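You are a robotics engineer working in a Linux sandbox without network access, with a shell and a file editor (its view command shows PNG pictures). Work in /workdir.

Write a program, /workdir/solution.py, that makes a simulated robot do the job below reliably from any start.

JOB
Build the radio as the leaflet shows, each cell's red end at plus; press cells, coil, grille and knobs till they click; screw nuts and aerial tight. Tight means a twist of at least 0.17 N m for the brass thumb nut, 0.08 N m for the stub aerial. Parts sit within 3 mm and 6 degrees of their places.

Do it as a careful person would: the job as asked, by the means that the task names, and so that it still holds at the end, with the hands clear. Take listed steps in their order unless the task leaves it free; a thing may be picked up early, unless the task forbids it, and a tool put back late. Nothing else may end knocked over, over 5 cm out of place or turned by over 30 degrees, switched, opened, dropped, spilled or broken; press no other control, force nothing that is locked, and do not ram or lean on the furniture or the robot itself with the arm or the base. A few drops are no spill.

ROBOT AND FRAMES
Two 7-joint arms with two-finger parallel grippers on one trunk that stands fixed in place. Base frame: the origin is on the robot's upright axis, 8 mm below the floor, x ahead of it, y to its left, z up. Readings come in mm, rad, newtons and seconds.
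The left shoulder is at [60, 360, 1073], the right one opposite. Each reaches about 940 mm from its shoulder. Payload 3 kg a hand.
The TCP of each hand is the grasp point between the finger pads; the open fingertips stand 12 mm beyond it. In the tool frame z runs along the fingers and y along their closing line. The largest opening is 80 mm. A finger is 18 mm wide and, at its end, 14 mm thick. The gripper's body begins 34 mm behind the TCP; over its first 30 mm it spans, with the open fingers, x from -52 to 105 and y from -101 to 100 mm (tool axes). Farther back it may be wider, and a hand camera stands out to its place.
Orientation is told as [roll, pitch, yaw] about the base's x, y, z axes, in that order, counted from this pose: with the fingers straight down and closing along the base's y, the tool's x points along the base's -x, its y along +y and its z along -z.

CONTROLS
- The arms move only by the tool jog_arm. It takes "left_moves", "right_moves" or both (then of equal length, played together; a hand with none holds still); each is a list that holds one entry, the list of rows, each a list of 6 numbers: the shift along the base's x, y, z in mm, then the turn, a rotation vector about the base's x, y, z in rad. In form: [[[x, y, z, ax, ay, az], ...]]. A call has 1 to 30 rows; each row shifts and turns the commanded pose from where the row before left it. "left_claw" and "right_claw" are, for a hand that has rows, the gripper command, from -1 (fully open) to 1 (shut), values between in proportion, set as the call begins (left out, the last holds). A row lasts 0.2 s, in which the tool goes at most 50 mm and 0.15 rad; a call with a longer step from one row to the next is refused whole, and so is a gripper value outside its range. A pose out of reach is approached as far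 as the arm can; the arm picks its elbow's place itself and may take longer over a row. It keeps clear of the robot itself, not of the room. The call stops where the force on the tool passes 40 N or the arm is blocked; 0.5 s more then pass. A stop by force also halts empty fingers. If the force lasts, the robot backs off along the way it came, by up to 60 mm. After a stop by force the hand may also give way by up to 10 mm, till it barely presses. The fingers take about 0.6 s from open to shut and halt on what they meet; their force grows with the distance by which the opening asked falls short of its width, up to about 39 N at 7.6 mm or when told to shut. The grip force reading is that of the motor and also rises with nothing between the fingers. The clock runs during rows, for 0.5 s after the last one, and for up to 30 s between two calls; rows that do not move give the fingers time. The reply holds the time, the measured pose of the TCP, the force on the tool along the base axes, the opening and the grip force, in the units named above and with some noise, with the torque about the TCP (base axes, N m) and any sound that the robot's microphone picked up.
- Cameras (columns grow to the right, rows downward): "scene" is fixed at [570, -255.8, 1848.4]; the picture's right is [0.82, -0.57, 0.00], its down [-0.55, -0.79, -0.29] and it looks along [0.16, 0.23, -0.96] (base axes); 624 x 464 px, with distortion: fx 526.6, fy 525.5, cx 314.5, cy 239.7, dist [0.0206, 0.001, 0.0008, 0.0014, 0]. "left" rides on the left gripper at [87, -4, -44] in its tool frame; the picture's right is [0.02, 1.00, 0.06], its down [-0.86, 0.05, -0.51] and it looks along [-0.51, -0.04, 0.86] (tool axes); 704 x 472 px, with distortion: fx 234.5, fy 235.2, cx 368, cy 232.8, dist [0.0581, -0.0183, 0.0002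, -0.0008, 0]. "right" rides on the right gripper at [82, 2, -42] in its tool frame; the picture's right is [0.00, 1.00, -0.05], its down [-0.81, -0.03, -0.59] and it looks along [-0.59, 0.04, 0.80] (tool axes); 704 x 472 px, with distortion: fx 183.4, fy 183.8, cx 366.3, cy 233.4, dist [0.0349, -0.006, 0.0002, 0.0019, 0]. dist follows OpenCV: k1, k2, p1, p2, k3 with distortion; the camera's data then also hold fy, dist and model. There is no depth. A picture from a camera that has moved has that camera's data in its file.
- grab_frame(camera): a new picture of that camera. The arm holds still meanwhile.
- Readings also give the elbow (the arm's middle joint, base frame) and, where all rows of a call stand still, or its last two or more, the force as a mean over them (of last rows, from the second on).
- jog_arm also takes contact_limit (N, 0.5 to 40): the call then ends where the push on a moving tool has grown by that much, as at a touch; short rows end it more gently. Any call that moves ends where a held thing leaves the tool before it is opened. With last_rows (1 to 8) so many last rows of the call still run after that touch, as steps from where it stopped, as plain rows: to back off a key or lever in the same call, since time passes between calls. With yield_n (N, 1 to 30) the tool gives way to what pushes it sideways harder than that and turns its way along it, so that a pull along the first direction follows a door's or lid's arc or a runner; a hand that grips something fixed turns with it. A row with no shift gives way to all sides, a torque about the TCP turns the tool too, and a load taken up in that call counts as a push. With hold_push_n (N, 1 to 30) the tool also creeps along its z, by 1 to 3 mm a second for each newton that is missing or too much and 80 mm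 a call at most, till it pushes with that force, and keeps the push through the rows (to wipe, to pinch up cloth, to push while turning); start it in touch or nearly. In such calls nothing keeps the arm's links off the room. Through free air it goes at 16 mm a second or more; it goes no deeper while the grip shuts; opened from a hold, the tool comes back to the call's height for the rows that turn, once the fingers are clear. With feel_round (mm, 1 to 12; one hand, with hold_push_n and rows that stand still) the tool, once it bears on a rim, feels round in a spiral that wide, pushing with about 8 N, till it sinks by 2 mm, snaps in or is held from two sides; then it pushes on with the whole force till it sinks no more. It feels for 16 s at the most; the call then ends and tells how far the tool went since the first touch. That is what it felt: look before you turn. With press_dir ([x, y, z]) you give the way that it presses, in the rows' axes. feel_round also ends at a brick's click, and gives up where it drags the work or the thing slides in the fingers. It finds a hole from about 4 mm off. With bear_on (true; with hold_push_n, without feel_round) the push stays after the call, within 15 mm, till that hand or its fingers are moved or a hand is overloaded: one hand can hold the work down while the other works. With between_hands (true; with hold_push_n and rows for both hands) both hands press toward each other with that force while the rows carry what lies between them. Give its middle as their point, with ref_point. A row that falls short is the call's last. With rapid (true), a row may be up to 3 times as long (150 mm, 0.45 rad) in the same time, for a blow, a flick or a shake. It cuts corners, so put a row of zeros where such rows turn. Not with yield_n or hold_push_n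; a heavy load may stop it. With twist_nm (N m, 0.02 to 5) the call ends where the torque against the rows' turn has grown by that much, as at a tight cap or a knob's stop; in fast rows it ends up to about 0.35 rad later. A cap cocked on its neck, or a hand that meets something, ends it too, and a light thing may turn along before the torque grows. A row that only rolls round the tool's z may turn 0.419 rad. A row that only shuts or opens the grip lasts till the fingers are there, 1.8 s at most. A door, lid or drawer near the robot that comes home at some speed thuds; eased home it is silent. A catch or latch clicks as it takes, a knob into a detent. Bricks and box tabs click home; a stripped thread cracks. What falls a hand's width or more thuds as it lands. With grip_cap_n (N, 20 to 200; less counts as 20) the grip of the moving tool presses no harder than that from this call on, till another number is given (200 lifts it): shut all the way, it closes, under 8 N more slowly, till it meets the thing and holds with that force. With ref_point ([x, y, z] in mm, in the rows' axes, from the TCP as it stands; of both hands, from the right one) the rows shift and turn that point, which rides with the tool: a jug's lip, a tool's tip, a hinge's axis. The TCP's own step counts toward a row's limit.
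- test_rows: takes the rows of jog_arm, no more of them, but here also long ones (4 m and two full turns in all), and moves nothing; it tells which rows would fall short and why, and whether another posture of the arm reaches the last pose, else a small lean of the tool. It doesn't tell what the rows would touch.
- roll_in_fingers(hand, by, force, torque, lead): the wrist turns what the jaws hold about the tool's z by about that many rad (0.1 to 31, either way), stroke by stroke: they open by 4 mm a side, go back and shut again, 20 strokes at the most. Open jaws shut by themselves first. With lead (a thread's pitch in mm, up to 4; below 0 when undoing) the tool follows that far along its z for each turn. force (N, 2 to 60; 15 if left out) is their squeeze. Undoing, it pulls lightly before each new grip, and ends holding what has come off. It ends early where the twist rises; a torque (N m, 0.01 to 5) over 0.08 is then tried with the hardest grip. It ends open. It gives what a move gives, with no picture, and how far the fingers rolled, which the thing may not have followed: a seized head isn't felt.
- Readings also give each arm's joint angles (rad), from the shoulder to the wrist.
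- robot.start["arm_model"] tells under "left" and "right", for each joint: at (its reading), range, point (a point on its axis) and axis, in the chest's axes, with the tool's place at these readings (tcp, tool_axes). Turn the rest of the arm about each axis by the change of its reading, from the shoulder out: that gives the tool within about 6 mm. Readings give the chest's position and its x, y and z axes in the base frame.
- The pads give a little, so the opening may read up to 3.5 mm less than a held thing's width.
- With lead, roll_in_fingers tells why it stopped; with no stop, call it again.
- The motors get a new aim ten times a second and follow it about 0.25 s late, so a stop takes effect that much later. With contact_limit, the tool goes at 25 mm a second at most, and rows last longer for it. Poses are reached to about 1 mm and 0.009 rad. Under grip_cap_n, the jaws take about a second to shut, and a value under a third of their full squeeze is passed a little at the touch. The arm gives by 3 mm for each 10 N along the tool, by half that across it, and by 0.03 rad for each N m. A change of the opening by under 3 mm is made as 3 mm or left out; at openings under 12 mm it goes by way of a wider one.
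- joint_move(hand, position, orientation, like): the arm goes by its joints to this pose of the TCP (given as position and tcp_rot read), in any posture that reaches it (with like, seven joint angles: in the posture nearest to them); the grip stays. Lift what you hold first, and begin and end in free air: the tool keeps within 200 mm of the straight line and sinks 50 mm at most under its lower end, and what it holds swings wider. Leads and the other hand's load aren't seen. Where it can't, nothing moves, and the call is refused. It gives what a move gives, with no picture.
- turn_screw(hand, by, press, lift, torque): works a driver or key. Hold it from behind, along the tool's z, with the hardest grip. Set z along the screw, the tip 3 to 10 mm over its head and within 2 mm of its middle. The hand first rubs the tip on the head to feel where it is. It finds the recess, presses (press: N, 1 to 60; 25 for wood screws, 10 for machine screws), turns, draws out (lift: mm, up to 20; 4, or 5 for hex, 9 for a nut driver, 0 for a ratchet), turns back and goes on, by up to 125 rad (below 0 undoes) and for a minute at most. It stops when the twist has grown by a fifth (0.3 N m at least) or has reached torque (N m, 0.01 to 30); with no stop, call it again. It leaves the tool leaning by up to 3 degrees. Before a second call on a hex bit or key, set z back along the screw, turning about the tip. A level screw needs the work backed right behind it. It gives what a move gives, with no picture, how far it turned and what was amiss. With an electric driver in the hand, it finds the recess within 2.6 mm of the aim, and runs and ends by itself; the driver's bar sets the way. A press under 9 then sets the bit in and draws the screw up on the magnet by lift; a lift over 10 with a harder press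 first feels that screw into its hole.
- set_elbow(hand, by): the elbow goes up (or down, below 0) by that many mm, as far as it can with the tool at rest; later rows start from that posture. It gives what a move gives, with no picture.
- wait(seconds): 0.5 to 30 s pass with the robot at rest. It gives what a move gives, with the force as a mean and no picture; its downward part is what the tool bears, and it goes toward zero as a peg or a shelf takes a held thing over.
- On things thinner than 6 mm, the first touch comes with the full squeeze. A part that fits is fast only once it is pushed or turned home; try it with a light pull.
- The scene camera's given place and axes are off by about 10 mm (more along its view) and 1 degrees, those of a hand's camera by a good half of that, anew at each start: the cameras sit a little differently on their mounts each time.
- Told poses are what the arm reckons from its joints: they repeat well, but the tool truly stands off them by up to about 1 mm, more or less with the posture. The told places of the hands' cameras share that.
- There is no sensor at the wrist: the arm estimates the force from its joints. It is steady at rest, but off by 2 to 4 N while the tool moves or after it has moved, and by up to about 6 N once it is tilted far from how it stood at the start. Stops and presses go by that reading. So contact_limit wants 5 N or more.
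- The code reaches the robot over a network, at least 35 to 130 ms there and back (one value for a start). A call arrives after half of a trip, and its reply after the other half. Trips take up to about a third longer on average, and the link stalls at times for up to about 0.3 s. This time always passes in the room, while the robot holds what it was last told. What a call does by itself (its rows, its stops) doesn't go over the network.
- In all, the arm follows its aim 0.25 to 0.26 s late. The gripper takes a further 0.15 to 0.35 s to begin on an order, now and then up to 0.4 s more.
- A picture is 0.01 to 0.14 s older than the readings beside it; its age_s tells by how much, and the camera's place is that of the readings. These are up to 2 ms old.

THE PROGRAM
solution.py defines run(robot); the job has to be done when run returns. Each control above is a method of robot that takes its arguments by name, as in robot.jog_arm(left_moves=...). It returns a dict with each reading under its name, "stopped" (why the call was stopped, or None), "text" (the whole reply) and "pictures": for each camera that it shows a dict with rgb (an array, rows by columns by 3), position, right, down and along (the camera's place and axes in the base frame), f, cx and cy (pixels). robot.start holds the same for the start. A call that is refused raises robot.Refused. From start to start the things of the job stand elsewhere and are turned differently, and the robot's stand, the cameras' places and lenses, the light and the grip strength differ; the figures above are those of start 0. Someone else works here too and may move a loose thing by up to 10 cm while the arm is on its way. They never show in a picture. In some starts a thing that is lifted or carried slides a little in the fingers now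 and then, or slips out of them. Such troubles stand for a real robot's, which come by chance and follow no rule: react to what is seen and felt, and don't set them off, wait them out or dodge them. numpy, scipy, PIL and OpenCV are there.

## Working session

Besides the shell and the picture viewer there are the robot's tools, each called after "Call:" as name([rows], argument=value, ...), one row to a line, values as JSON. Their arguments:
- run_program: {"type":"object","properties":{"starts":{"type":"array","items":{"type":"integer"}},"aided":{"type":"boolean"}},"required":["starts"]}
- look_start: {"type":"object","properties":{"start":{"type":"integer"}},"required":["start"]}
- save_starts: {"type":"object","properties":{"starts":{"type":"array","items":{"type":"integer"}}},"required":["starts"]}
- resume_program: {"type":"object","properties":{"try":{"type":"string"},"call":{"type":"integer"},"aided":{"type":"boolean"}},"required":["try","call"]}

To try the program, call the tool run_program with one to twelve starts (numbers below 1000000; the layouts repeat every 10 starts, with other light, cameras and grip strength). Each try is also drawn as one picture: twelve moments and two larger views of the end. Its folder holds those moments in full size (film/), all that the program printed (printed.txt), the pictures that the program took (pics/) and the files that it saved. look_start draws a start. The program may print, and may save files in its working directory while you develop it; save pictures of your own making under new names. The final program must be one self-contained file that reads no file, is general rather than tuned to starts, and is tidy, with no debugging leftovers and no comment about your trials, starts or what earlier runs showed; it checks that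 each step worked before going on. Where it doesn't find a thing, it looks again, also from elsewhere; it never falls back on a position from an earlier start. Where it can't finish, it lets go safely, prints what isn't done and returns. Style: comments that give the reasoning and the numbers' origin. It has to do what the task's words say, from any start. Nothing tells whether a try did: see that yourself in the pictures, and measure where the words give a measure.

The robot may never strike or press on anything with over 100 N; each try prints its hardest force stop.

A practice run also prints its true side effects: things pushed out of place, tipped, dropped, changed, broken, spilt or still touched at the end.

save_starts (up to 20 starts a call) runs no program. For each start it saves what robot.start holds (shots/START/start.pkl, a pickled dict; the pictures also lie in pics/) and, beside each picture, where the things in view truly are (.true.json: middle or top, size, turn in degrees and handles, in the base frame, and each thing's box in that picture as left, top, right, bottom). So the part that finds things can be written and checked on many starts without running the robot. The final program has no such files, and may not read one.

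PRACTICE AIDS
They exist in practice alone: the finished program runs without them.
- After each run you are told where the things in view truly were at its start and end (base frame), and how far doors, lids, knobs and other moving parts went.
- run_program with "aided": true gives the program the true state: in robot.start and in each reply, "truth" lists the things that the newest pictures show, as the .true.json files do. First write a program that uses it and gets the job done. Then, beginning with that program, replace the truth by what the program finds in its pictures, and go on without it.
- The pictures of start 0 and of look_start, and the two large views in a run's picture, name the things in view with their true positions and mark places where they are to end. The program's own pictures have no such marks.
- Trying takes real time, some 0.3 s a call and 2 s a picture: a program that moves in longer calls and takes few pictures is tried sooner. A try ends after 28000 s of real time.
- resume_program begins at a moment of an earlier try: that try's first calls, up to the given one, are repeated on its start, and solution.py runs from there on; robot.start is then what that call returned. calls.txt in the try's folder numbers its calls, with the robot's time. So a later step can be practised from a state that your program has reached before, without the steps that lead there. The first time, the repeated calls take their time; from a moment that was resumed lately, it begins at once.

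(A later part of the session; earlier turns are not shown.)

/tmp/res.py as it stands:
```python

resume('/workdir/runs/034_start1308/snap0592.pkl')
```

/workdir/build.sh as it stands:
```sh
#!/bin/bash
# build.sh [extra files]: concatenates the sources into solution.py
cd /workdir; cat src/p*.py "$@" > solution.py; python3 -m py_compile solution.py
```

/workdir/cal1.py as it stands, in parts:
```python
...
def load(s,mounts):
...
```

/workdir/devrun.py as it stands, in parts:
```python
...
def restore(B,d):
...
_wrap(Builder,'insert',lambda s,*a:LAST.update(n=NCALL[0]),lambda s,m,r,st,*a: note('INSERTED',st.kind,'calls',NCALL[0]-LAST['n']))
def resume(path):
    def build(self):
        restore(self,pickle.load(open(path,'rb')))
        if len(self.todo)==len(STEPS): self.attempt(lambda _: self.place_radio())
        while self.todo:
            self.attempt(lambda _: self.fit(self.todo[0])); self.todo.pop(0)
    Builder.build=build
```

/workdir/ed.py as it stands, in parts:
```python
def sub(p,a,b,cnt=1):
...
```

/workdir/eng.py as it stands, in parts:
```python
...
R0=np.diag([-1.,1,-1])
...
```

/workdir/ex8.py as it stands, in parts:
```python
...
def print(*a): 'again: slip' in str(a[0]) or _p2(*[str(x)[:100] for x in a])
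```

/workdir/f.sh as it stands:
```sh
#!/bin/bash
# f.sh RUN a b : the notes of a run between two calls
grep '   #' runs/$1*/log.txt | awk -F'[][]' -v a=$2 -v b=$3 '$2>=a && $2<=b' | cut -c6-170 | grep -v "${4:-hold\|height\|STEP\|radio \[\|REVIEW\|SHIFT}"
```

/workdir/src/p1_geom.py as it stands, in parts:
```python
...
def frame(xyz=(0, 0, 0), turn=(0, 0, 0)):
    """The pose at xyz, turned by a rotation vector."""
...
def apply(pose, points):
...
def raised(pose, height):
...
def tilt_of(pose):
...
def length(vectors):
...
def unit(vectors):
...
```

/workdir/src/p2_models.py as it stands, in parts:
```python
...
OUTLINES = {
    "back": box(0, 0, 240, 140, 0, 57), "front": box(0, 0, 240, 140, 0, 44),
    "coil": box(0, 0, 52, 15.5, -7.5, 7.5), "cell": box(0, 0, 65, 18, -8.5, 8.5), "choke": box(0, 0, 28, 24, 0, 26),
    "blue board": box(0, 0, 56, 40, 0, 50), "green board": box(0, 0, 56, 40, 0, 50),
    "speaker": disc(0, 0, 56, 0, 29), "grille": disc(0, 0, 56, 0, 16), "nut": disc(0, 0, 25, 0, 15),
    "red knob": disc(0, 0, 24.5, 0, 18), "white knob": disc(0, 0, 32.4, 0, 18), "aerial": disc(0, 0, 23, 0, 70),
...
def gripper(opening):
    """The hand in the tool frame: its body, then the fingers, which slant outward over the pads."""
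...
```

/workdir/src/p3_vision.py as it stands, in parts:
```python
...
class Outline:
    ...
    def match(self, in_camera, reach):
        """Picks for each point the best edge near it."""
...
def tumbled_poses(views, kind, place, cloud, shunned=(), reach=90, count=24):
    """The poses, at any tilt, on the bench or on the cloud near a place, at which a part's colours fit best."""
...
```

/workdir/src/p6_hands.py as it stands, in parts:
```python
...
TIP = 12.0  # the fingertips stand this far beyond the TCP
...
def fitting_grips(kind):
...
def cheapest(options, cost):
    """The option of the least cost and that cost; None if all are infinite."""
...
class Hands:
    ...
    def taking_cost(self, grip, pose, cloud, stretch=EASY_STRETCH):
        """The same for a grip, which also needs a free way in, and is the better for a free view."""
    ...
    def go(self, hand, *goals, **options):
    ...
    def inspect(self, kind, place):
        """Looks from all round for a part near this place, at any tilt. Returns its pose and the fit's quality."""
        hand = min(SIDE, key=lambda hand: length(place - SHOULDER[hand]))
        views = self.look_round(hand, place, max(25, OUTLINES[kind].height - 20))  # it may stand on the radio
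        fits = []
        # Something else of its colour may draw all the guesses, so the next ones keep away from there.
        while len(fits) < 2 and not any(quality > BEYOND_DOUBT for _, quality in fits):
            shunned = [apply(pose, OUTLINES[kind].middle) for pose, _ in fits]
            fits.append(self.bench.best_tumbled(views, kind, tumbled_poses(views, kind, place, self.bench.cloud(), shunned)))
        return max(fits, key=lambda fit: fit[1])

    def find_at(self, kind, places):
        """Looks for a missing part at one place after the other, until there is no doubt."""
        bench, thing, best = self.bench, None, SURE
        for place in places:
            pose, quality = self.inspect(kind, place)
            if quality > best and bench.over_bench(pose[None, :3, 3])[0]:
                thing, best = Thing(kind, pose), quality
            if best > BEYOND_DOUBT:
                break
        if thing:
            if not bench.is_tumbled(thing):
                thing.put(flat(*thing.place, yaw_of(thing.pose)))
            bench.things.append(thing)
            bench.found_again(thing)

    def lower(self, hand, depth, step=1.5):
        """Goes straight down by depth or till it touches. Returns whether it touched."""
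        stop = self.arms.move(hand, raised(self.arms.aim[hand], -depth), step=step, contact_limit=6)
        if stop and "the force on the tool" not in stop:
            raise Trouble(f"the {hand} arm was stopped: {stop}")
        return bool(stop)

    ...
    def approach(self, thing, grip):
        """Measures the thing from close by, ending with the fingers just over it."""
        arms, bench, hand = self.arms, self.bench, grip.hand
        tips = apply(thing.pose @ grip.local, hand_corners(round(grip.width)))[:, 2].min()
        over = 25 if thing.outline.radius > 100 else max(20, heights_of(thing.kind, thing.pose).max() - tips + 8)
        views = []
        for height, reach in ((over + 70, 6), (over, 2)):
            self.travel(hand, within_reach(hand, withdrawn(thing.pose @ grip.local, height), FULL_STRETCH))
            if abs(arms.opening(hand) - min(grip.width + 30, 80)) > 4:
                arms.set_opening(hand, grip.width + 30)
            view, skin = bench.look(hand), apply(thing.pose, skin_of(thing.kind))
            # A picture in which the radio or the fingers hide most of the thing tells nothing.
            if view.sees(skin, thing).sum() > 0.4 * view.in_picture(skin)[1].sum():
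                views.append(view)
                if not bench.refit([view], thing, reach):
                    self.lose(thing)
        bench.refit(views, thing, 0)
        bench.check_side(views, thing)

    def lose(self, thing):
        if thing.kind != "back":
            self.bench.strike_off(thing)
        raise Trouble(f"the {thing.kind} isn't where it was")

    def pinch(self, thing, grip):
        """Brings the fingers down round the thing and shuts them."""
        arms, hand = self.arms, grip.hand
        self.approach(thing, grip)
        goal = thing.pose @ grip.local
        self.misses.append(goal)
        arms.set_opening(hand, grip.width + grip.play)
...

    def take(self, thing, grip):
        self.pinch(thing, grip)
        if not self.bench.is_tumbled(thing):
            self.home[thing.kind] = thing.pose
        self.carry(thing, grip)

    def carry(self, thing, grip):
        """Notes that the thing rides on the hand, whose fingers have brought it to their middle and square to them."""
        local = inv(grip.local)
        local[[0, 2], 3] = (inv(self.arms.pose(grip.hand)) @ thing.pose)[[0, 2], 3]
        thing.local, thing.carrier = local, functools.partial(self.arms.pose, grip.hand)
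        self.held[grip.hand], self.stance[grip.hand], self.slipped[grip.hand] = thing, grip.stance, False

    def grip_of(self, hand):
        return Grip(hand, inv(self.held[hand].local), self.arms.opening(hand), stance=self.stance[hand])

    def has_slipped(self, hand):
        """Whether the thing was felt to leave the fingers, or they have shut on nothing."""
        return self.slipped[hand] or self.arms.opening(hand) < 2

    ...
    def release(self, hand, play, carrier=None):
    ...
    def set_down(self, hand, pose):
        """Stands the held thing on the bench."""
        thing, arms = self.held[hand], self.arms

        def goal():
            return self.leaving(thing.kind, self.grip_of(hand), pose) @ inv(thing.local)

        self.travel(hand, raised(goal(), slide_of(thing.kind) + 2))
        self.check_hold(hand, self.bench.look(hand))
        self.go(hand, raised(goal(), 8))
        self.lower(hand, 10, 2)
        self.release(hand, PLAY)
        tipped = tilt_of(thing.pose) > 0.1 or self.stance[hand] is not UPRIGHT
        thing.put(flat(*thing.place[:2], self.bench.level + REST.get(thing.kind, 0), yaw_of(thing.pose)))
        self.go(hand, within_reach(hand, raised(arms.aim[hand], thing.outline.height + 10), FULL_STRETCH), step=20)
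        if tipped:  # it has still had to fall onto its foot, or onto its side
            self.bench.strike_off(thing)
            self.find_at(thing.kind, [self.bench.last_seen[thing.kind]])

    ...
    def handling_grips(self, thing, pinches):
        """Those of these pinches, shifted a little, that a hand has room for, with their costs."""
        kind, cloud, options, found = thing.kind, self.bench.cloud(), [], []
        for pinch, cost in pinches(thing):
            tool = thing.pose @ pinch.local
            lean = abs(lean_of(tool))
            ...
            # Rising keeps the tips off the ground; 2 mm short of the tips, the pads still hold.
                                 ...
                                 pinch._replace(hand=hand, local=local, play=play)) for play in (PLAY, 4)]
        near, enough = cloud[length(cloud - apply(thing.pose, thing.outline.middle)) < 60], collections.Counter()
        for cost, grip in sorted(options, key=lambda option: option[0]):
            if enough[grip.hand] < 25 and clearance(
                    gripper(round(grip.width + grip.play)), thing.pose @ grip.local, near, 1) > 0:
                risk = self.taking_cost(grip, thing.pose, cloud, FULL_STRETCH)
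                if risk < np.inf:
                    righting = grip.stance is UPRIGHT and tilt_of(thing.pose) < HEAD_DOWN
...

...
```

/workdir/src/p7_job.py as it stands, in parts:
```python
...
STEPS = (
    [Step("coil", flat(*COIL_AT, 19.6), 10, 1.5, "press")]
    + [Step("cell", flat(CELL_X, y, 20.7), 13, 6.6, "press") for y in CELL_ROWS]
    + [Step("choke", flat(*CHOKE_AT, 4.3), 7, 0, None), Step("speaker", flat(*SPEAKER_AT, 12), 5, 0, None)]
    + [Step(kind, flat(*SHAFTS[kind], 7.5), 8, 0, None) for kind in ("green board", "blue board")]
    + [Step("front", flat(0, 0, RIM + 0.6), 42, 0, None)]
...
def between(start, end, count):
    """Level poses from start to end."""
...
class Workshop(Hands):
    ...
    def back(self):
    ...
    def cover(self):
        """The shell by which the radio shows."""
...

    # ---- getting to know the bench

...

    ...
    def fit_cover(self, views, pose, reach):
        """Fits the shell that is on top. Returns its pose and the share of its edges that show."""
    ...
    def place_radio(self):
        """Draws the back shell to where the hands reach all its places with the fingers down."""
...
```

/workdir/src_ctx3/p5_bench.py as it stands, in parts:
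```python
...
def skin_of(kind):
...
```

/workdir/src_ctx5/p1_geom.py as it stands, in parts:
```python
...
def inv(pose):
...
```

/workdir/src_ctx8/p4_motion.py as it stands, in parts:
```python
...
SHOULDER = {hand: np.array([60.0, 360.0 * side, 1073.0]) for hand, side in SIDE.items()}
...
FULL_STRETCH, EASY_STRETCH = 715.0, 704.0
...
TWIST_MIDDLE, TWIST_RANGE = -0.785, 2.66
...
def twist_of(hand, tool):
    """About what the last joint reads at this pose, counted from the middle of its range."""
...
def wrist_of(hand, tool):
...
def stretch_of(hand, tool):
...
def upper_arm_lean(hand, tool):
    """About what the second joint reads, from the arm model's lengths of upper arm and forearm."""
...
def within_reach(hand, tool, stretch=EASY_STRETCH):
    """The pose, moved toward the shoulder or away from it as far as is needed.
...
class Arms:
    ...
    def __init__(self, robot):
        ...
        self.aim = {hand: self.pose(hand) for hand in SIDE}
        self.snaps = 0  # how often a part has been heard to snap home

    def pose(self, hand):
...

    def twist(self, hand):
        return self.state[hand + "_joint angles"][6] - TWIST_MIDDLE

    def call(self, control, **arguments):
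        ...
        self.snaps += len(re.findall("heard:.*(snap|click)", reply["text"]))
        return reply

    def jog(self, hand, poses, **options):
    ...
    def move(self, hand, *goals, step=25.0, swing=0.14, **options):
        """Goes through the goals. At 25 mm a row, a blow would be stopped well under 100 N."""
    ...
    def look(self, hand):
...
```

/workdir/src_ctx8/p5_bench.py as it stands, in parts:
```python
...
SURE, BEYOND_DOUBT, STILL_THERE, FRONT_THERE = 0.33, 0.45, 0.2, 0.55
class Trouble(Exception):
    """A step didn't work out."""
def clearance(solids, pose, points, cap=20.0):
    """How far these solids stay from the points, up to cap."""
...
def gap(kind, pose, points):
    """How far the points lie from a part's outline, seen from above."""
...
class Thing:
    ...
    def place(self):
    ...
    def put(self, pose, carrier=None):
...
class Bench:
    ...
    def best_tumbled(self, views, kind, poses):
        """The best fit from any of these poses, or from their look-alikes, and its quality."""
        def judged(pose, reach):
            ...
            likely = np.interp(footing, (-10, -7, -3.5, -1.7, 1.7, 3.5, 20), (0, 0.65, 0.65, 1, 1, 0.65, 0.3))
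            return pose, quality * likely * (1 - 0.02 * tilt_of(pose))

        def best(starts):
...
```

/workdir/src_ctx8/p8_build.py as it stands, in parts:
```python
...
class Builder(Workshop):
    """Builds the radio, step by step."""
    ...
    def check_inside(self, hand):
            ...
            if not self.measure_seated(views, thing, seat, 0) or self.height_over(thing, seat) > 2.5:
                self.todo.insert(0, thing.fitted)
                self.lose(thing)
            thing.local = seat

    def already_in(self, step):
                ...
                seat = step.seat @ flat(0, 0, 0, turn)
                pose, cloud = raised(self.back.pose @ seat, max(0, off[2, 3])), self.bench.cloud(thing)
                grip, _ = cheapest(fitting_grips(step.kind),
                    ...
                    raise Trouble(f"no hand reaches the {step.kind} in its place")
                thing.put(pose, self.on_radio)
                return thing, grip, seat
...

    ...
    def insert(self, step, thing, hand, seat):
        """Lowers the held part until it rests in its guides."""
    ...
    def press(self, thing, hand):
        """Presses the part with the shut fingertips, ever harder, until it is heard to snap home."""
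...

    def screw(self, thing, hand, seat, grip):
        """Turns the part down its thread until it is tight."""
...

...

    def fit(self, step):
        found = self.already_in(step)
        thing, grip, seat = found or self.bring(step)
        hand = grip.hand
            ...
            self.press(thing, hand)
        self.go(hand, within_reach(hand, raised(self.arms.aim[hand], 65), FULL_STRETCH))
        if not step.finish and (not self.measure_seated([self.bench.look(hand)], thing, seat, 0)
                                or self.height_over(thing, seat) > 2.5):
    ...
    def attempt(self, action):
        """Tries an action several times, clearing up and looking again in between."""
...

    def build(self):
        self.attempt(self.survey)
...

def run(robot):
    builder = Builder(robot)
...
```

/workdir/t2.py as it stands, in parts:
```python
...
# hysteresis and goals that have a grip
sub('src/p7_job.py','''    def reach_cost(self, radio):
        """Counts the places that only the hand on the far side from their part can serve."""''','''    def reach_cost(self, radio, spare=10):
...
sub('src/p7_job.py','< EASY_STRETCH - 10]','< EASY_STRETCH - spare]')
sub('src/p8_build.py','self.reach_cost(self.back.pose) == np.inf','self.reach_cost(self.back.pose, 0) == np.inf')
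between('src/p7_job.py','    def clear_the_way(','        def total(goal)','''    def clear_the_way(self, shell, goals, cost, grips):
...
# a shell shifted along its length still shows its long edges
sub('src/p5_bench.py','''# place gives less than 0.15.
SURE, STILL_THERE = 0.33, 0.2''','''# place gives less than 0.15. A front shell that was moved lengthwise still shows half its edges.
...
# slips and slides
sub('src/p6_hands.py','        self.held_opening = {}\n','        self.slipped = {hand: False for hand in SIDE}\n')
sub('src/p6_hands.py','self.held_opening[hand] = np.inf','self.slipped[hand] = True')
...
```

```bash
cd /workdir && ./f.sh 038_start1401 813 900 'hold\|height\|STEP\|REVIEW\|SHIFT\|refit'; awk '$1>=862 && $1<=868' runs/038_start1401/log.txt | cut -c1-330;  grep -h -B3 '!!.*out of reach' runs/034_start1305/log.txt | cut -c1-330; sed -n '1,/^class Arms/p' src/p4_motion.py
```

```text
[813] !! DROP red knob 8/10
[836] radio [0.2, -0.7, -0.1] 0.93
[849] FIND red knob [666.0, 72.0, 733.0] True 0.81 at [670.5, 48.7, 788.4] tilt 1.55
[849] take red knob left [671.0, 49.0, 788.0] lean 0.65 -0.9 [-9.9, -1.1, 13.2]
[864] radio [-1.6, -7.2, -0.5] 0.89
[864] took 23.5 22.1
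[866] !! Trying again: the left arm was stopped: out of reach.
[891] radio [1.8, 7.5, 0.1] 0.92
862 jog_ left 7r [0.0, 0.0, 25.0, 0.0, -0.0, -0.0]  -> 1660.1 j[0.3, 0.7, 0.2] [668.2, 61.2, 824.4] rpy [0.147, -0.649, -1.524] F [1.0, -1.2, -0.3] op 22.1 g 37.3 
863 jog_ left 1r [0.0, 0.0, 0.0, 0.0, 0.0, 0.0]  -> 1660.8 j[0.3, 0.7, 0.2] [668.2, 61.3, 824.3] rpy [0.147, -0.649, -1.524] F [1.0, -1.2, -0.3] op 22.1 g 37.0 
864 grab left   -> 
865 jog_ left 30r [-28.26, 153.56, -52.14, 1.03, -0.67, -1.48]  -> 1667.9 j[1.0, 0.9, -0.7] [641.3, 214.2, 772.0] rpy [0.02, 0.7, -2.983] F [0.0, -1.1, 1.1] op 22.1 g 36.6 
866 jog_ left 3r [-2.83, 15.36, -5.21, 0.02, -0.13, -0.15]  -> 1668.9 j[1.0, 0.9, -0.7] [640.6, 220.8, 770.8] rpy [0.005, 0.756, -3.053] F [0.8, -2.9, 1.4] op 22.1 g 37.2 left hand out of reach, approached as far as the arm can: row 2 (row 2: joint 6 at its end (1 is at the shoulder); short by 4.0 mm and 0.052 rad)
867 jog_ left 2r [-2.99, 9.72, -5.38, 0.01, -0.08, -0.09]  -> 1669.7 j[1.0, 0.9, -0.7] [640.6, 220.5, 770.7] rpy [0.005, 0.754, -3.054] F [0.8, -2.9, 1.3] op 22.1 g 37.1 left hand out of reach, approached as far as the arm can: row 1 (row 1: joint 6 at its end (1 is at the shoulder); short by 6.0 mm and 0.052 rad)
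868 jog_ left 6r [0.0, 0.0, -23.46, 0.0, -0.0, 0.0] {'contact_limit': 6} -> 1670.9 j[0.9, 1.0, -0.7] [640.8, 220.0, 762.2] rpy [0.005, 0.754, -3.054] F [0.3, -2.0, 0.8] op 22.1 g 37.2 left hand out of reach, approached as far as the arm can: row 3 (row 3: joint 6 at its end (1 is at the shoulder); short by 4.0 mm and 0.0 rad)
   # [617] took 28 27.5
618 jog_ right 3r [0.0, 0.0, 51.81, -0.0, 0.0, -0.0]  -> 1060.6 j[-0.6, 1.3, 1.1] [669.0, -281.7, 798.8] rpy [0.0, -0.48, -2.955] F [1.6, -0.9, 0.2] op 27.5 g 28.2 
619 jog_ right 15r [-64.85, -4.62, -27.29, 0.28, -1.47, -0.0]  -> 1064.5 j[-1.5, 1.7, 1.1] [609.2, -286.3, 772.6] rpy [-0.009, 0.915, -2.96] F [3.0, -1.5, 0.9] op 27.5 g 28.1 right hand out of reach, approached as far as the arm can: row 15 (row 15: joint 2, 5 at its end (1 is at the shoulder); short by 5.0 mm and 0.105 rad)
   # [619] !! Trying again: the right arm was stopped: out of reach.


# ---------------------------------------------------------------- arms

SIDE = {"left": 1, "right": -1}
SHOULDER = {hand: np.array([60.0, 360.0 * side, 1073.0]) for hand, side in SIDE.items()}
FINGERS_DOWN = np.diag([-1.0, 1.0, -1.0, 1.0])
# From the arm model: the wrist lies 207 mm behind the TCP and 88 mm aside, and at most 719 mm
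# from the shoulder. Exact work stays further inside, since a straight arm feels forces badly.
WRIST_BACK, WRIST_ASIDE, WRIST_RADIUS = 207.0, 88.0, 55.0
FULL_STRETCH, EASY_STRETCH = 715.0, 704.0
# The last joint runs from -3.65 to 2.08 rad; 0.2 rad is kept in hand at both ends.
TWIST_MIDDLE, TWIST_RANGE = -0.785, 2.66


def tool_pose(xyz, heading, lean=0.0):
    """The hand with its camera looking toward heading and the fingers leaning that way."""
    return flat(*xyz, heading) @ frame(turn=(0, -lean, 0)) @ FINGERS_DOWN


def heading_of(tool):
    return float(np.arctan2(-tool[0, 1], tool[1, 1]))


def lean_of(tool):
    return float(np.arctan2(-tool[2, 0], -tool[2, 2]))


def withdrawn(tool, height):
    """The hand this much higher, on the way that leads straight out from between its fingers."""
    way = UP - tool[:3, 1] * tool[2, 1]
    return frame(way * height / way[2]) @ tool


def bearing(hand, point):
    return float(np.arctan2(point[1] - SHOULDER[hand][1], point[0] - SHOULDER[hand][0]))


def twist_of(hand, tool):
    """About what the last joint reads at this pose, counted from the middle of its range."""
    return wrap(SIDE[hand] * (heading_of(tool) - bearing(hand, tool[:3, 3])) - TWIST_MIDDLE)


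def wrist_of(hand, tool):
    axis = tool[:3, 2]
    joint = tool[:3, 3] - WRIST_BACK * axis
    outward = joint - SHOULDER[hand]
    return joint - WRIST_ASIDE * unit(outward - axis * (outward @ axis))


def stretch_of(hand, tool):
    return length(wrist_of(hand, tool) - SHOULDER[hand])


def in_reach(hand, tool, stretch=EASY_STRETCH):
    return 330 < stretch_of(hand, tool) < stretch and abs(twist_of(hand, tool)) < TWIST_RANGE


def upper_arm_lean(hand, tool):
    """About what the second joint reads, from the arm model's lengths of upper arm and forearm."""
    wrist, upper, fore = wrist_of(hand, tool) - SHOULDER[hand], 326.6, 392.8
    opening = (upper ** 2 + wrist @ wrist - fore ** 2) / (2 * upper * length(wrist))
    return np.arccos(unit(wrist)[2]) - np.arccos(min(opening, 1)) - 0.255


def within_reach(hand, tool, stretch=EASY_STRETCH):
    """The pose, moved toward the shoulder or away from it as far as is needed.

    With the upper arm upright, two joints share an axis and can wind each other to their ends.
    """
    tool = tool.copy()
    for _ in range(100):
        way = int(upper_arm_lean(hand, tool) < 0.2) - int(stretch_of(hand, tool) >= stretch)
        if not way:
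            break
        tool[:2, 3] += 3 * way * unit(tool[:2, 3] - SHOULDER[hand][:2])
    return tool


def path_between(hand, start, end, step, swing=0.14, twist=0.0):
    """Poses along a straight line, with the hand turning the way its last joint allows.

    The two ends of that joint's range give nearly the same pose; twist, its reading at the start, tells them apart.
    """
    before, after = heading_of(start), heading_of(end)
    turn = (SIDE[hand] * (twist_of(hand, end) - twist - wrap(twist_of(hand, start) - twist))
            + bearing(hand, end[:3, 3]) - bearing(hand, start[:3, 3]))
    if abs(wrap(after - before)) < 0.3:
        turn = wrap(after - before)
    lean = turn_between(flat(0, 0, 0, -before) @ start, flat(0, 0, 0, -after) @ end)
    shift = end[:3, 3] - start[:3, 3]
    count = int(np.ceil(max(length(shift) / step, (abs(turn) + length(lean)) / swing, 1e-6)))
    poses = []
    for share in np.arange(1, count + 1) / count:
        pose = flat(0, 0, 0, before + share * turn) @ frame(turn=share * lean) @ flat(0, 0, 0, -before) @ start
        pose[:3, 3] = start[:3, 3] + share * shift
        poses.append(pose)
    return poses


class Arms:
```

```bash
cd /workdir && python3 -c "
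import pickle,numpy as np
d=pickle.load(open('shots/0/start.pkl','rb'))['arm_model']
for h in d:
  m=d[h]; print(h,{k:v for k,v in m.items() if k!='joints'} if isinstance(m,dict) else m)
  for j in (m.get('joints',[]) if isinstance(m,dict) else []): print(j)
"; cat runs/0[23]*/log.txt | grep -o 'row [0-9]*: joint [0-9, ]* at' | sed 's/row [0-9]*: //' | sort | uniq -c
```

```text
left {'at': [0.10245, -0.08849, 0.07697, 2.27155, 0.00908, 0.95958, 0.17418], 'range': [[-2.86234, 2.86234], [-1.72788, 1.72788], [-2.86234, 2.86234], [0.10472, 3.03687], [-2.86234, 2.86234], [-0.57596, 3.12414], [-3.64774, 2.07694]], 'point': [[60.0, 360.0, 0.0], [60.0, 360.0, 0.0], [32.2, 362.9, 314.8], [113.1, 348.2, 322.0], [469.1, 284.8, 168.7], [469.1, 284.8, 168.7], [555.6, 269.5, 61.6]], 'axis': [[0.0, 0.0, -1.0], [0.1022, 0.9948, 0.0], [0.0879, -0.009, -0.9961], [0.1782, 0.984, 0.0068], [-0.8058, 0.1419, 0.575], [0.173, 0.9849, -0.0007], [0.0015, 0.0004, 1.0]], 'slides': [False, False, False, False, False, False, False], 'tcp': [555.5, 269.4, -38.4], 'tool_axes': [[-1.0, -0.0003, 0.0015], [-0.0003, 1.0, -0.0004], [-0.0015, -0.0004, -1.0]]}
right {'at': [0.24365, -0.20211, 0.11938, 2.39756, 0.02915, 0.94527, 0.34296], 'range': [[-2.86234, 2.86234], [-1.72788, 1.72788], [-2.86234, 2.86234], [0.10472, 3.03687], [-2.86234, 2.86234], [-0.57596, 3.12414], [-3.64774, 2.07694]], 'point': [[60.0, -360.0, 0.0], [60.0, -360.0, 0.0], [-1.6, -375.3, 309.6], [73.9, -346.4, 326.0], [411.6, -223.1, 167.9], [411.6, -223.1, 167.9], [494.5, -193.5, 60.9]], 'axis': [[0.0, 0.0, 1.0], [-0.2413, 0.9705, 0.0], [-0.1949, -0.0484, 0.9796], [-0.3528, 0.9354, -0.0239], [0.7632, 0.2729, -0.5858], [-0.3369, 0.9415, -0.0003], [-0.0002, -0.0004, -1.0]], 'slides': [False, False, False, False, False, False, False], 'tcp':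 [494.5, -193.5, -39.1], 'tool_axes': [[-1.0, -0.0007, 0.0002], [-0.0007, 1.0, -0.0004], [-0.0002, -0.0004, -1.0]]}
      1 joint 1 at
      1 joint 1, 2 at
      3 joint 2, 5 at
      3 joint 6 at
      7 joint 7 at
```

```bash
cd /workdir && cat > /tmp/e.py <<'E'
import sys; sys.path.insert(0,'/workdir')
from ed import *
M='src/p4_motion.py'; H='src/p6_hands.py'; J='src/p7_job.py'; B='src/p5_bench.py'; U='src/p8_build.py'
between(M,'def in_reach(','def within_reach(','''def posture_of(hand, tool):
    """About what the second and the sixth joint read, from the arm model's lengths and crooks of the two long links."""
    wrist, upper, fore = wrist_of(hand, tool) - SHOULDER[hand], 326.6, 392.8
    slope = np.arccos(unit(wrist)[2])
    at_shoulder, at_wrist = (np.arccos(np.clip((one ** 2 + wrist @ wrist - other ** 2) / (2 * one * length(wrist)), -1, 1))
                             for one, other in ((upper, fore), (fore, upper)))
    outward = np.arctan2(tool[:2, 2] @ unit(wrist[:2]), -tool[2, 2])
    return slope - at_shoulder - 0.255, np.pi - slope - at_wrist - 0.212 - outward


def in_reach(hand, tool, stretch=EASY_STRETCH):
    return (330 < stretch_of(hand, tool) < stretch and abs(twist_of(hand, tool)) < TWIST_RANGE
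            and (tool[2, 2] < -0.99 or posture_of(hand, tool)[1] > LEAST_BEND))


''')
sub(M,'int(upper_arm_lean(hand, tool) < 0.2)','int(posture_of(hand, tool)[0] < 0.2)')
sub(M,'''TWIST_MIDDLE, TWIST_RANGE = -0.785, 2.66
''','''TWIST_MIDDLE, TWIST_RANGE = -0.785, 2.66
LEAST_BEND = -0.38  # the same for the sixth joint, which ends at -0.58
''')
E
python3 /tmp/e.py; grep -n upper_arm_lean src/*; cat > /tmp/c.py <<'E'
import sys; sys.path.insert(0,'/workdir')
from eng import *
out=[]
for d in sorted(glob.glob('/workdir/runs/02[4-9]*')+glob.glob('/workdir/runs/03*')):
    for l in open(d+'/log.txt'):
        m=re.match(r'(\d+) jog_ (\w+) .* j(\[.*?\]) (\[.*?\]) rpy (\[.*?\])',l)
        if m:
            r=eval(m[5])
            if abs(r[1])<.25: continue
            T=frame(eval(m[4])); T[:3,:3]=Rotation.from_euler('xyz',r).as_matrix()@R0
            out.append((round(float(posture_of(m[2],T)[1]),2),'at its end' in l,'claw\': 1.0' in l,d[-4:],m[1],m[3],round(T[0,3])))
out.sort()
print([o[:2]+o[3:6] for o in out[:26:2]]); print([o[0] for o in out if o[1]]); print('shut',[(o[0],o[-1]) for o in out if o[2]][:20])
E
python3 /tmp/c.py
```

```text
[(-1.95, False, '1305', '1331', '[-0.8, 1.7, 1.3]'), (-1.79, False, '1404', '958', '[0.4, 0.8, -0.2]'), (-1.78, False, '1108', '494', '[-0.6, 1.2, 1.1]'), (-1.78, False, '1200', '366', '[0.3, 0.8, -0.1]'), (-1.78, False, '1408', '409', '[0.0, 0.8, 0.2]'), (-1.77, False, '1108', '672', '[0.1, 0.8, 0.1]'), (-1.77, False, '1202', '465', '[0.4, 0.8, -0.2]'), (-1.77, False, '1409', '932', '[-0.7, 1.5, 1.3]'), (-1.76, False, '1108', '302', '[-0.8, 1.7, 1.4]'), (-1.76, False, '1108', '708', '[-0.4, 1.0, 0.8]'), (-1.76, False, '1200', '800', '[0.2, 0.8, 0.1]'), (-1.75, False, '1108', '308', '[-0.8, 1.7, 1.4]'), (-1.74, False, '1108', '1040',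 '[-0.8, 1.7, 1.4]')]
[-1.0, -1.0, -1.0, -0.63, -0.62, -0.62]
shut [(-0.38, 563), (-0.34, 607), (-0.09, 894), (-0.08, 626), (-0.06, 521), (-0.04, 928), (-0.03, 928), (-0.03, 928), (-0.02, 929), (0.03, 669), (0.07, 890), (0.08, 891), (0.08, 891), (0.1, 906), (0.1, 906), (0.11, 914), (0.11, 895), (0.11, 894), (0.11, 904), (0.12, 894)]
```

```bash
cd /workdir && cat > /tmp/e.py <<'E'
import sys; sys.path.insert(0,'/workdir')
from ed import *
M='src/p4_motion.py'; H='src/p6_hands.py'; J='src/p7_job.py'; B='src/p5_bench.py'; U='src/p8_build.py'
# (1) nothing else between the pads
sub(H,'''        near, enough = cloud[length(cloud - apply(thing.pose, thing.outline.middle)) < 60], collections.Counter()
        for cost, grip in sorted(options, key=lambda option: option[0]):
            if enough[grip.hand] < 25 and clearance(
                    gripper(round(grip.width + grip.play)), thing.pose @ grip.local, near, 1) > 0:
                risk = self.taking_cost(grip, thing.pose, cloud, FULL_STRETCH)
''','''        middle, enough = apply(thing.pose, thing.outline.middle), collections.Counter()
        near, others = (points[length(points - middle) < 60] for points in (cloud, self.bench.cloud(thing)))
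        for cost, grip in sorted(options, key=lambda option: option[0]):
            tool, opening = thing.pose @ grip.local, round(grip.width + grip.play)
            if enough[grip.hand] < 25 and clearance(gripper(opening), tool, near, 1) > 0:
                # Anything else between the pads would be pushed aside or pinched along.
                caught = (np.abs(apply(inv(tool), others)) < (10, opening / 2, TIP)).all(1).any()
                risk = self.taking_cost(grip, thing.pose, cloud, FULL_STRETCH) + 6 * caught
''')
# (4) the twin
sub(B,'''            return pose, quality * likely * (1 - 0.02 * tilt_of(pose))
''','''            is_twin = any(thing.kind == kind and length(skin.mean(0) - apply(thing.pose, skin_of(kind)).mean(0)) < 9
                          for thing in self.things)
            return pose, 0 if is_twin else quality * likely * (1 - 0.02 * tilt_of(pose))
''')
between(H,'''        fits = []
        # Something else''','''    def find_at''','''        fits, shunned = [], []
        # Something else of its colour may draw all the guesses, so the next ones keep away from there.
        while len(fits) < 2 and not any(quality > BEYOND_DOUBT for _, quality in fits):
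            guesses = tumbled_poses(views, kind, place, self.bench.cloud(), shunned)
            fits.append(self.bench.best_tumbled(views, kind, guesses))
            shunned.append(apply(guesses[0], OUTLINES[kind].middle))
        return max(fits, key=lambda fit: fit[1])

''')
# (3) the lift
between(J,'''    def take(self, thing, grip):''','''    # ---- getting to know''','''    def take(self, thing, grip):
        """A part that has fallen into the radio may be wedged there, and mustn't bring the radio along."""
        inside = not thing.carrier and thing.kind != "front" and gap("back", self.back.pose, thing.place[None])[0] < 0
        super().take(thing, grip)
        if not inside:
            return
        arms, hand = self.arms, grip.hand
        start, load = arms.aim[hand], arms.load(hand)
        self.go(hand, raised(start, 25), step=4)
        pose, support = self.fit_cover([self.bench.look(hand)], self.cover.pose, 12)
        if support > 0.6:  # shutting, the fingers may have pushed it a little
            self.back.put(pose @ inv(self.cover.pose) @ self.back.pose)
        elif arms.load(hand) > load + 2.5:  # it weighs some 4 N
            arms.move(hand, start, step=3, contact_limit=10)
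            self.release(hand, grip.play)
            self.misses.append(start)
            raise Trouble(f"the radio comes along with the {thing.kind}")

''')
sub(M,'''    def twist(self, hand):''','''    def load(self, hand):
        return -self.state[hand + "_wrist_force"][2]

    def twist(self, hand):''')
# (2) pops
sub(M,'''        self.snaps = 0  # how often a part has been heard to snap home
''','''        self.snaps, self.pops = 0, 0  # how often a part has been heard to snap home, and to spring loose
''')
sub(M,'''        return reply
''','''        self.pops += len(re.findall("heard:.*pop", reply["text"]))
        return reply
''')
sub(U,'''                self.todo.insert(0, thing.fitted)
                self.lose(thing)
            thing.local = seat
''','''                self.lose(thing)
            thing.local = seat

    def lose(self, thing):
        if thing.fitted:
            self.todo.insert(0, thing.fitted)
        super().lose(thing)

    def grip_in_place(self, thing, pose):
        cloud = self.bench.cloud(thing)
        grip, _ = cheapest(fitting_grips(thing.kind), lambda grip: self.cost(grip.hand, pose @ grip.local, grip.width, cloud))
        if not grip:
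            raise Trouble(f"no hand reaches the {thing.kind} in its place")
        return grip
''')
between(U,'''                pose, cloud = raised(self.back.pose @ seat, max(0, off[2, 3]))''','''                thing.put(pose, self.on_radio)''','''                pose = raised(self.back.pose @ seat, max(0, off[2, 3]))
                grip = self.grip_in_place(thing, pose)
''')
sub(U,'''    def screw(self, thing, hand, seat, grip):''','''    def press_again(self):
        """After a pop, presses the parts that can have sprung loose, till as many have clicked."""
        for thing in [thing for thing in self.bench.things if thing.fitted and thing.fitted.finish == "press"]:
            if self.arms.pops > 0 and thing.place[2] > self.cover.place[2] + 10:
                grip, seat = self.grip_in_place(thing, thing.pose), thing.local
                self.approach(thing, grip)
                self.arms.snaps = 0
                with contextlib.suppress(Trouble):
                    self.press(thing, grip.hand)
                self.arms.pops -= self.arms.snaps
                self.rise(grip.hand, 65)
                thing.local = seat
        self.arms.pops = 0

    def screw(self, thing, hand, seat, grip):''')
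sub(U,'''    def fit(self, step):
''','''    def fit(self, step):
        self.press_again()
''')
sub(U,'''        self.go(hand, within_reach(hand, raised(self.arms.aim[hand], 65), FULL_STRETCH))
''','''        self.rise(hand, 65)
''')
sub(H,'''        self.go(hand, within_reach(hand, raised(arms.aim[hand], thing.outline.height + 10), FULL_STRETCH), step=20)
''','''        self.rise(hand, thing.outline.height + 10)
''')
sub(H,'''    def lower(self, hand, depth, step=1.5):''','''    def rise(self, hand, height):
        self.go(hand, within_reach(hand, raised(self.arms.aim[hand], height), FULL_STRETCH), step=20)

    def lower(self, hand, depth, step=1.5):''')
E
python3 /tmp/e.py && ./build.sh && grep -n 'snaps' src/p8_build.py
```

```text
132:        if not arms.snaps:
138:            if not arms.snaps and force:
140:            elif not arms.snaps:
143:        if not arms.snaps:
152:                self.arms.snaps = 0
155:                self.arms.pops -= self.arms.snaps
207:        self.arms.snaps = 0
229:        thing.fitted, self.arms.snaps = step, 0
```

```bash
cd /workdir
ls runs/038_start1405/snap0[23]*; printf "\nresume('/workdir/runs/038_start1405/snap0285.pkl')\n_rs=restore\ndef restore(B,d): _rs(B,d); B.arms.pops=1; B.todo=B.todo[:2]\n" > /tmp/res.py; ./build.sh devrun.py /tmp/res.py
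```

```text
runs/038_start1405/snap0246.pkl
runs/038_start1405/snap0285.pkl
runs/038_start1405/snap0323.pkl
runs/038_start1405/snap0374.pkl
```

Call:
resume_program(try="038_start1405", call=285)

```text
start 1405: the program ran to its end; ended at 1376 s after 489 calls; force stops 0; side effects: none; picture: runs/039_start1405/film.png
truly, at the start (base frame, mm): radio back shell middle [729.0, -69.0, 753.0], turned -87.0 degrees; red choke middle [726.0, -253.0, 739.0], turned 141.0 degrees; round radio speaker middle [869.0, 49.0, 740.0], turned -84.0 degrees; blue radio board middle [758.0, 221.0, 750.0], turned -44.0 degrees; green radio board middle [841.0, 244.0, 750.0], turned -95.0 degrees; radio front shell middle [922.0, -328.0, 747.0], turned -80.0 degrees; copper aerial coil middle [607.0, -324.0, 733.0], turned 15.0 degrees; purple laptop cell middle [604.0, 183.0, 734.0], turned -126.0 degrees; purple laptop cell middle [670.0, 213.0, 734.0], turned -83.0 degrees; brass thumb nut middle [587.0, -151.0, 733.0], turned -96.0 degrees; brass thumb nut middle [636.0, 87.0, 733.0], turned -105.0 degrees; black speaker grille middle [890.0, 155.0, 733.0], turned -93.0 degrees; red radio knob middle [742.0, 89.0, 734.0], turned -52.0 degrees; white radio knob middle [643.0, -219.0, 734.0], turned -110.0 degrees; stub aerial middle [739.0, -405.0, 760.0], turned -95.0 degrees; teal block battery middle [697.0, -521.0, 749.0], turned -53.0 degrees
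truly, at the end (base frame, mm): radio back shell middle [697.0, -58.0, 753.0], turned -72.0 degrees; red choke middle [726.0, -253.0, 739.0], turned 142.0 degrees; round radio speaker middle [869.0, 49.0, 740.0], turned -84.0 degrees; blue radio board middle [758.0, 221.0, 750.0], turned -44.0 degrees; green radio board middle [841.0, 244.0, 750.0], turned -95.0 degrees; radio front shell middle [922.0, -328.0, 747.0], turned -80.0 degrees; copper aerial coil middle [727.0, 16.0, 745.0], turned 109.0 degrees; purple laptop cell middle [745.0, -64.0, 746.0], turned -73.0 degrees; purple laptop cell middle [700.0, -15.0, 738.0], turned -117.0 degrees; brass thumb nut middle [587.0, -151.0, 733.0], turned -96.0 degrees; brass thumb nut middle [636.0, 87.0, 733.0], turned -105.0 degrees; black speaker grille middle [890.0, 155.0, 733.0], turned -93.0 degrees; red radio knob middle [742.0, 89.0, 734.0], turned -52.0 degrees; white radio knob middle [644.0, -219.0, 734.0], turned -110.0 degrees; stub aerial middle [739.0, -405.0, 760.0], turned -95.0 degrees; round silver motor middle [626.0, -679.0, 752.0], turned -82.0 degrees
[304] Trying again: no hand reaches the coil in its place.
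[345] Trying again: no hand reaches the coil in its place.
[387] Trying again: no hand reaches the coil in its place.
[428] Trying again: no hand reaches the coil in its place.
[469] Trying again: no hand reaches the coil in its place.
[511] Trying again: no hand reaches the coil in its place.
[564] Trying again: no hand reaches the coil in its place.
[605] Trying again: no hand reaches the coil in its place.
[647] Trying again: no hand reaches the coil in its place.
[688] Trying again: no hand reaches the coil in its place.
[729] Trying again: no hand reaches the coil in its place.
[771] Trying again: no hand reaches the coil in its place.
[771] Given up: no attempt worked.
[774] Not fitted: cell, choke
```

```bash
cd /workdir && cat > /tmp/e.py <<'E'
import sys; sys.path.insert(0,'/workdir')
from ed import *
U='src/p8_build.py'
sub(U,'''        self.press_again()
        found =''','''        found =''')
between(U,'''    def build(self):''','''def run(robot)''','''    def set_up(self):
        self.attempt(self.survey)
        self.attempt(lambda _: self.place_radio())

    def build(self):
        self.set_up()
        while self.todo:
            self.attempt(lambda _: self.fit(self.todo[0]))
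            self.todo.pop(0)
            self.attempt(lambda _: self.press_again())


''')
between('devrun.py','def resume(path):',None,'''def resume(path):
    def set_up(self):
        restore(self,pickle.load(open(path,'rb')))
        if len(self.todo)==len(STEPS): self.attempt(lambda _: self.place_radio())
    Builder.set_up=set_up
''')
E
python3 /tmp/e.py; ./build.sh devrun.py /tmp/res.py
```

```text
(no output)
```

Call:
resume_program(try="038_start1405", call=285)

```text
start 1405: the program ran to its end; ended at 1773 s after 661 calls; force stops 0; side effects: none; picture: runs/040_start1405/film.png
truly, at the start (base frame, mm): radio back shell middle [729.0, -69.0, 753.0], turned -87.0 degrees; red choke middle [726.0, -253.0, 739.0], turned 141.0 degrees; round radio speaker middle [869.0, 49.0, 740.0], turned -84.0 degrees; blue radio board middle [758.0, 221.0, 750.0], turned -44.0 degrees; green radio board middle [841.0, 244.0, 750.0], turned -95.0 degrees; radio front shell middle [922.0, -328.0, 747.0], turned -80.0 degrees; copper aerial coil middle [607.0, -324.0, 733.0], turned 15.0 degrees; purple laptop cell middle [604.0, 183.0, 734.0], turned -126.0 degrees; purple laptop cell middle [670.0, 213.0, 734.0], turned -83.0 degrees; brass thumb nut middle [587.0, -151.0, 733.0], turned -96.0 degrees; brass thumb nut middle [636.0, 87.0, 733.0], turned -105.0 degrees; black speaker grille middle [890.0, 155.0, 733.0], turned -93.0 degrees; red radio knob middle [742.0, 89.0, 734.0], turned -52.0 degrees; white radio knob middle [643.0, -219.0, 734.0], turned -110.0 degrees; stub aerial middle [739.0, -405.0, 760.0], turned -95.0 degrees; teal block battery middle [697.0, -521.0, 749.0], turned -53.0 degrees
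truly, at the end (base frame, mm): radio back shell middle [700.0, -52.0, 753.0], turned -50.0 degrees; red choke middle [726.0, -253.0, 739.0], turned 142.0 degrees; round radio speaker middle [869.0, 49.0, 740.0], turned -84.0 degrees; blue radio board middle [758.0, 221.0, 750.0], turned -44.0 degrees; green radio board middle [841.0, 244.0, 750.0], turned -95.0 degrees; radio front shell middle [922.0, -328.0, 747.0], turned -80.0 degrees; copper aerial coil middle [705.0, 30.0, 745.0], turned -135.0 degrees; purple laptop cell middle [746.0, -40.0, 746.0], turned -51.0 degrees; purple laptop cell middle [719.0, -63.0, 746.0], turned -50.0 degrees; brass thumb nut middle [587.0, -151.0, 733.0], turned -96.0 degrees; brass thumb nut middle [636.0, 87.0, 733.0], turned -105.0 degrees; black speaker grille middle [890.0, 155.0, 733.0], turned -93.0 degrees; red radio knob middle [742.0, 89.0, 734.0], turned -52.0 degrees; white radio knob middle [644.0, -219.0, 734.0], turned -110.0 degrees; stub aerial middle [739.0, -405.0, 760.0], turned -95.0 degrees; round silver motor middle [626.0, -679.0, 752.0], turned -82.0 degrees
[302] Trying again: the radio comes along with the cell.
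[328] Trying again: the cell isn't where it was.
[414] Trying again: the radio isn't where it was.
[488] Trying again: no hand reaches the coil in its place.
[529] Trying again: no hand reaches the coil in its place.
[571] Trying again: no hand reaches the coil in its place.
[612] Trying again: no hand reaches the coil in its place.
[653] Trying again: no hand reaches the coil in its place.
[695] Trying again: no hand reaches the coil in its place.
[736] Trying again: no hand reaches the coil in its place.
[777] Trying again: no hand reaches the coil in its place.
[819] Trying again: no hand reaches the coil in its place.
[860] Trying again: no hand reaches the coil in its place.
[901] Trying again: no hand reaches the coil in its place.
[943] Trying again: no hand reaches the coil in its place.
[943] Given up: no attempt worked.
[946] Not fitted: choke
```

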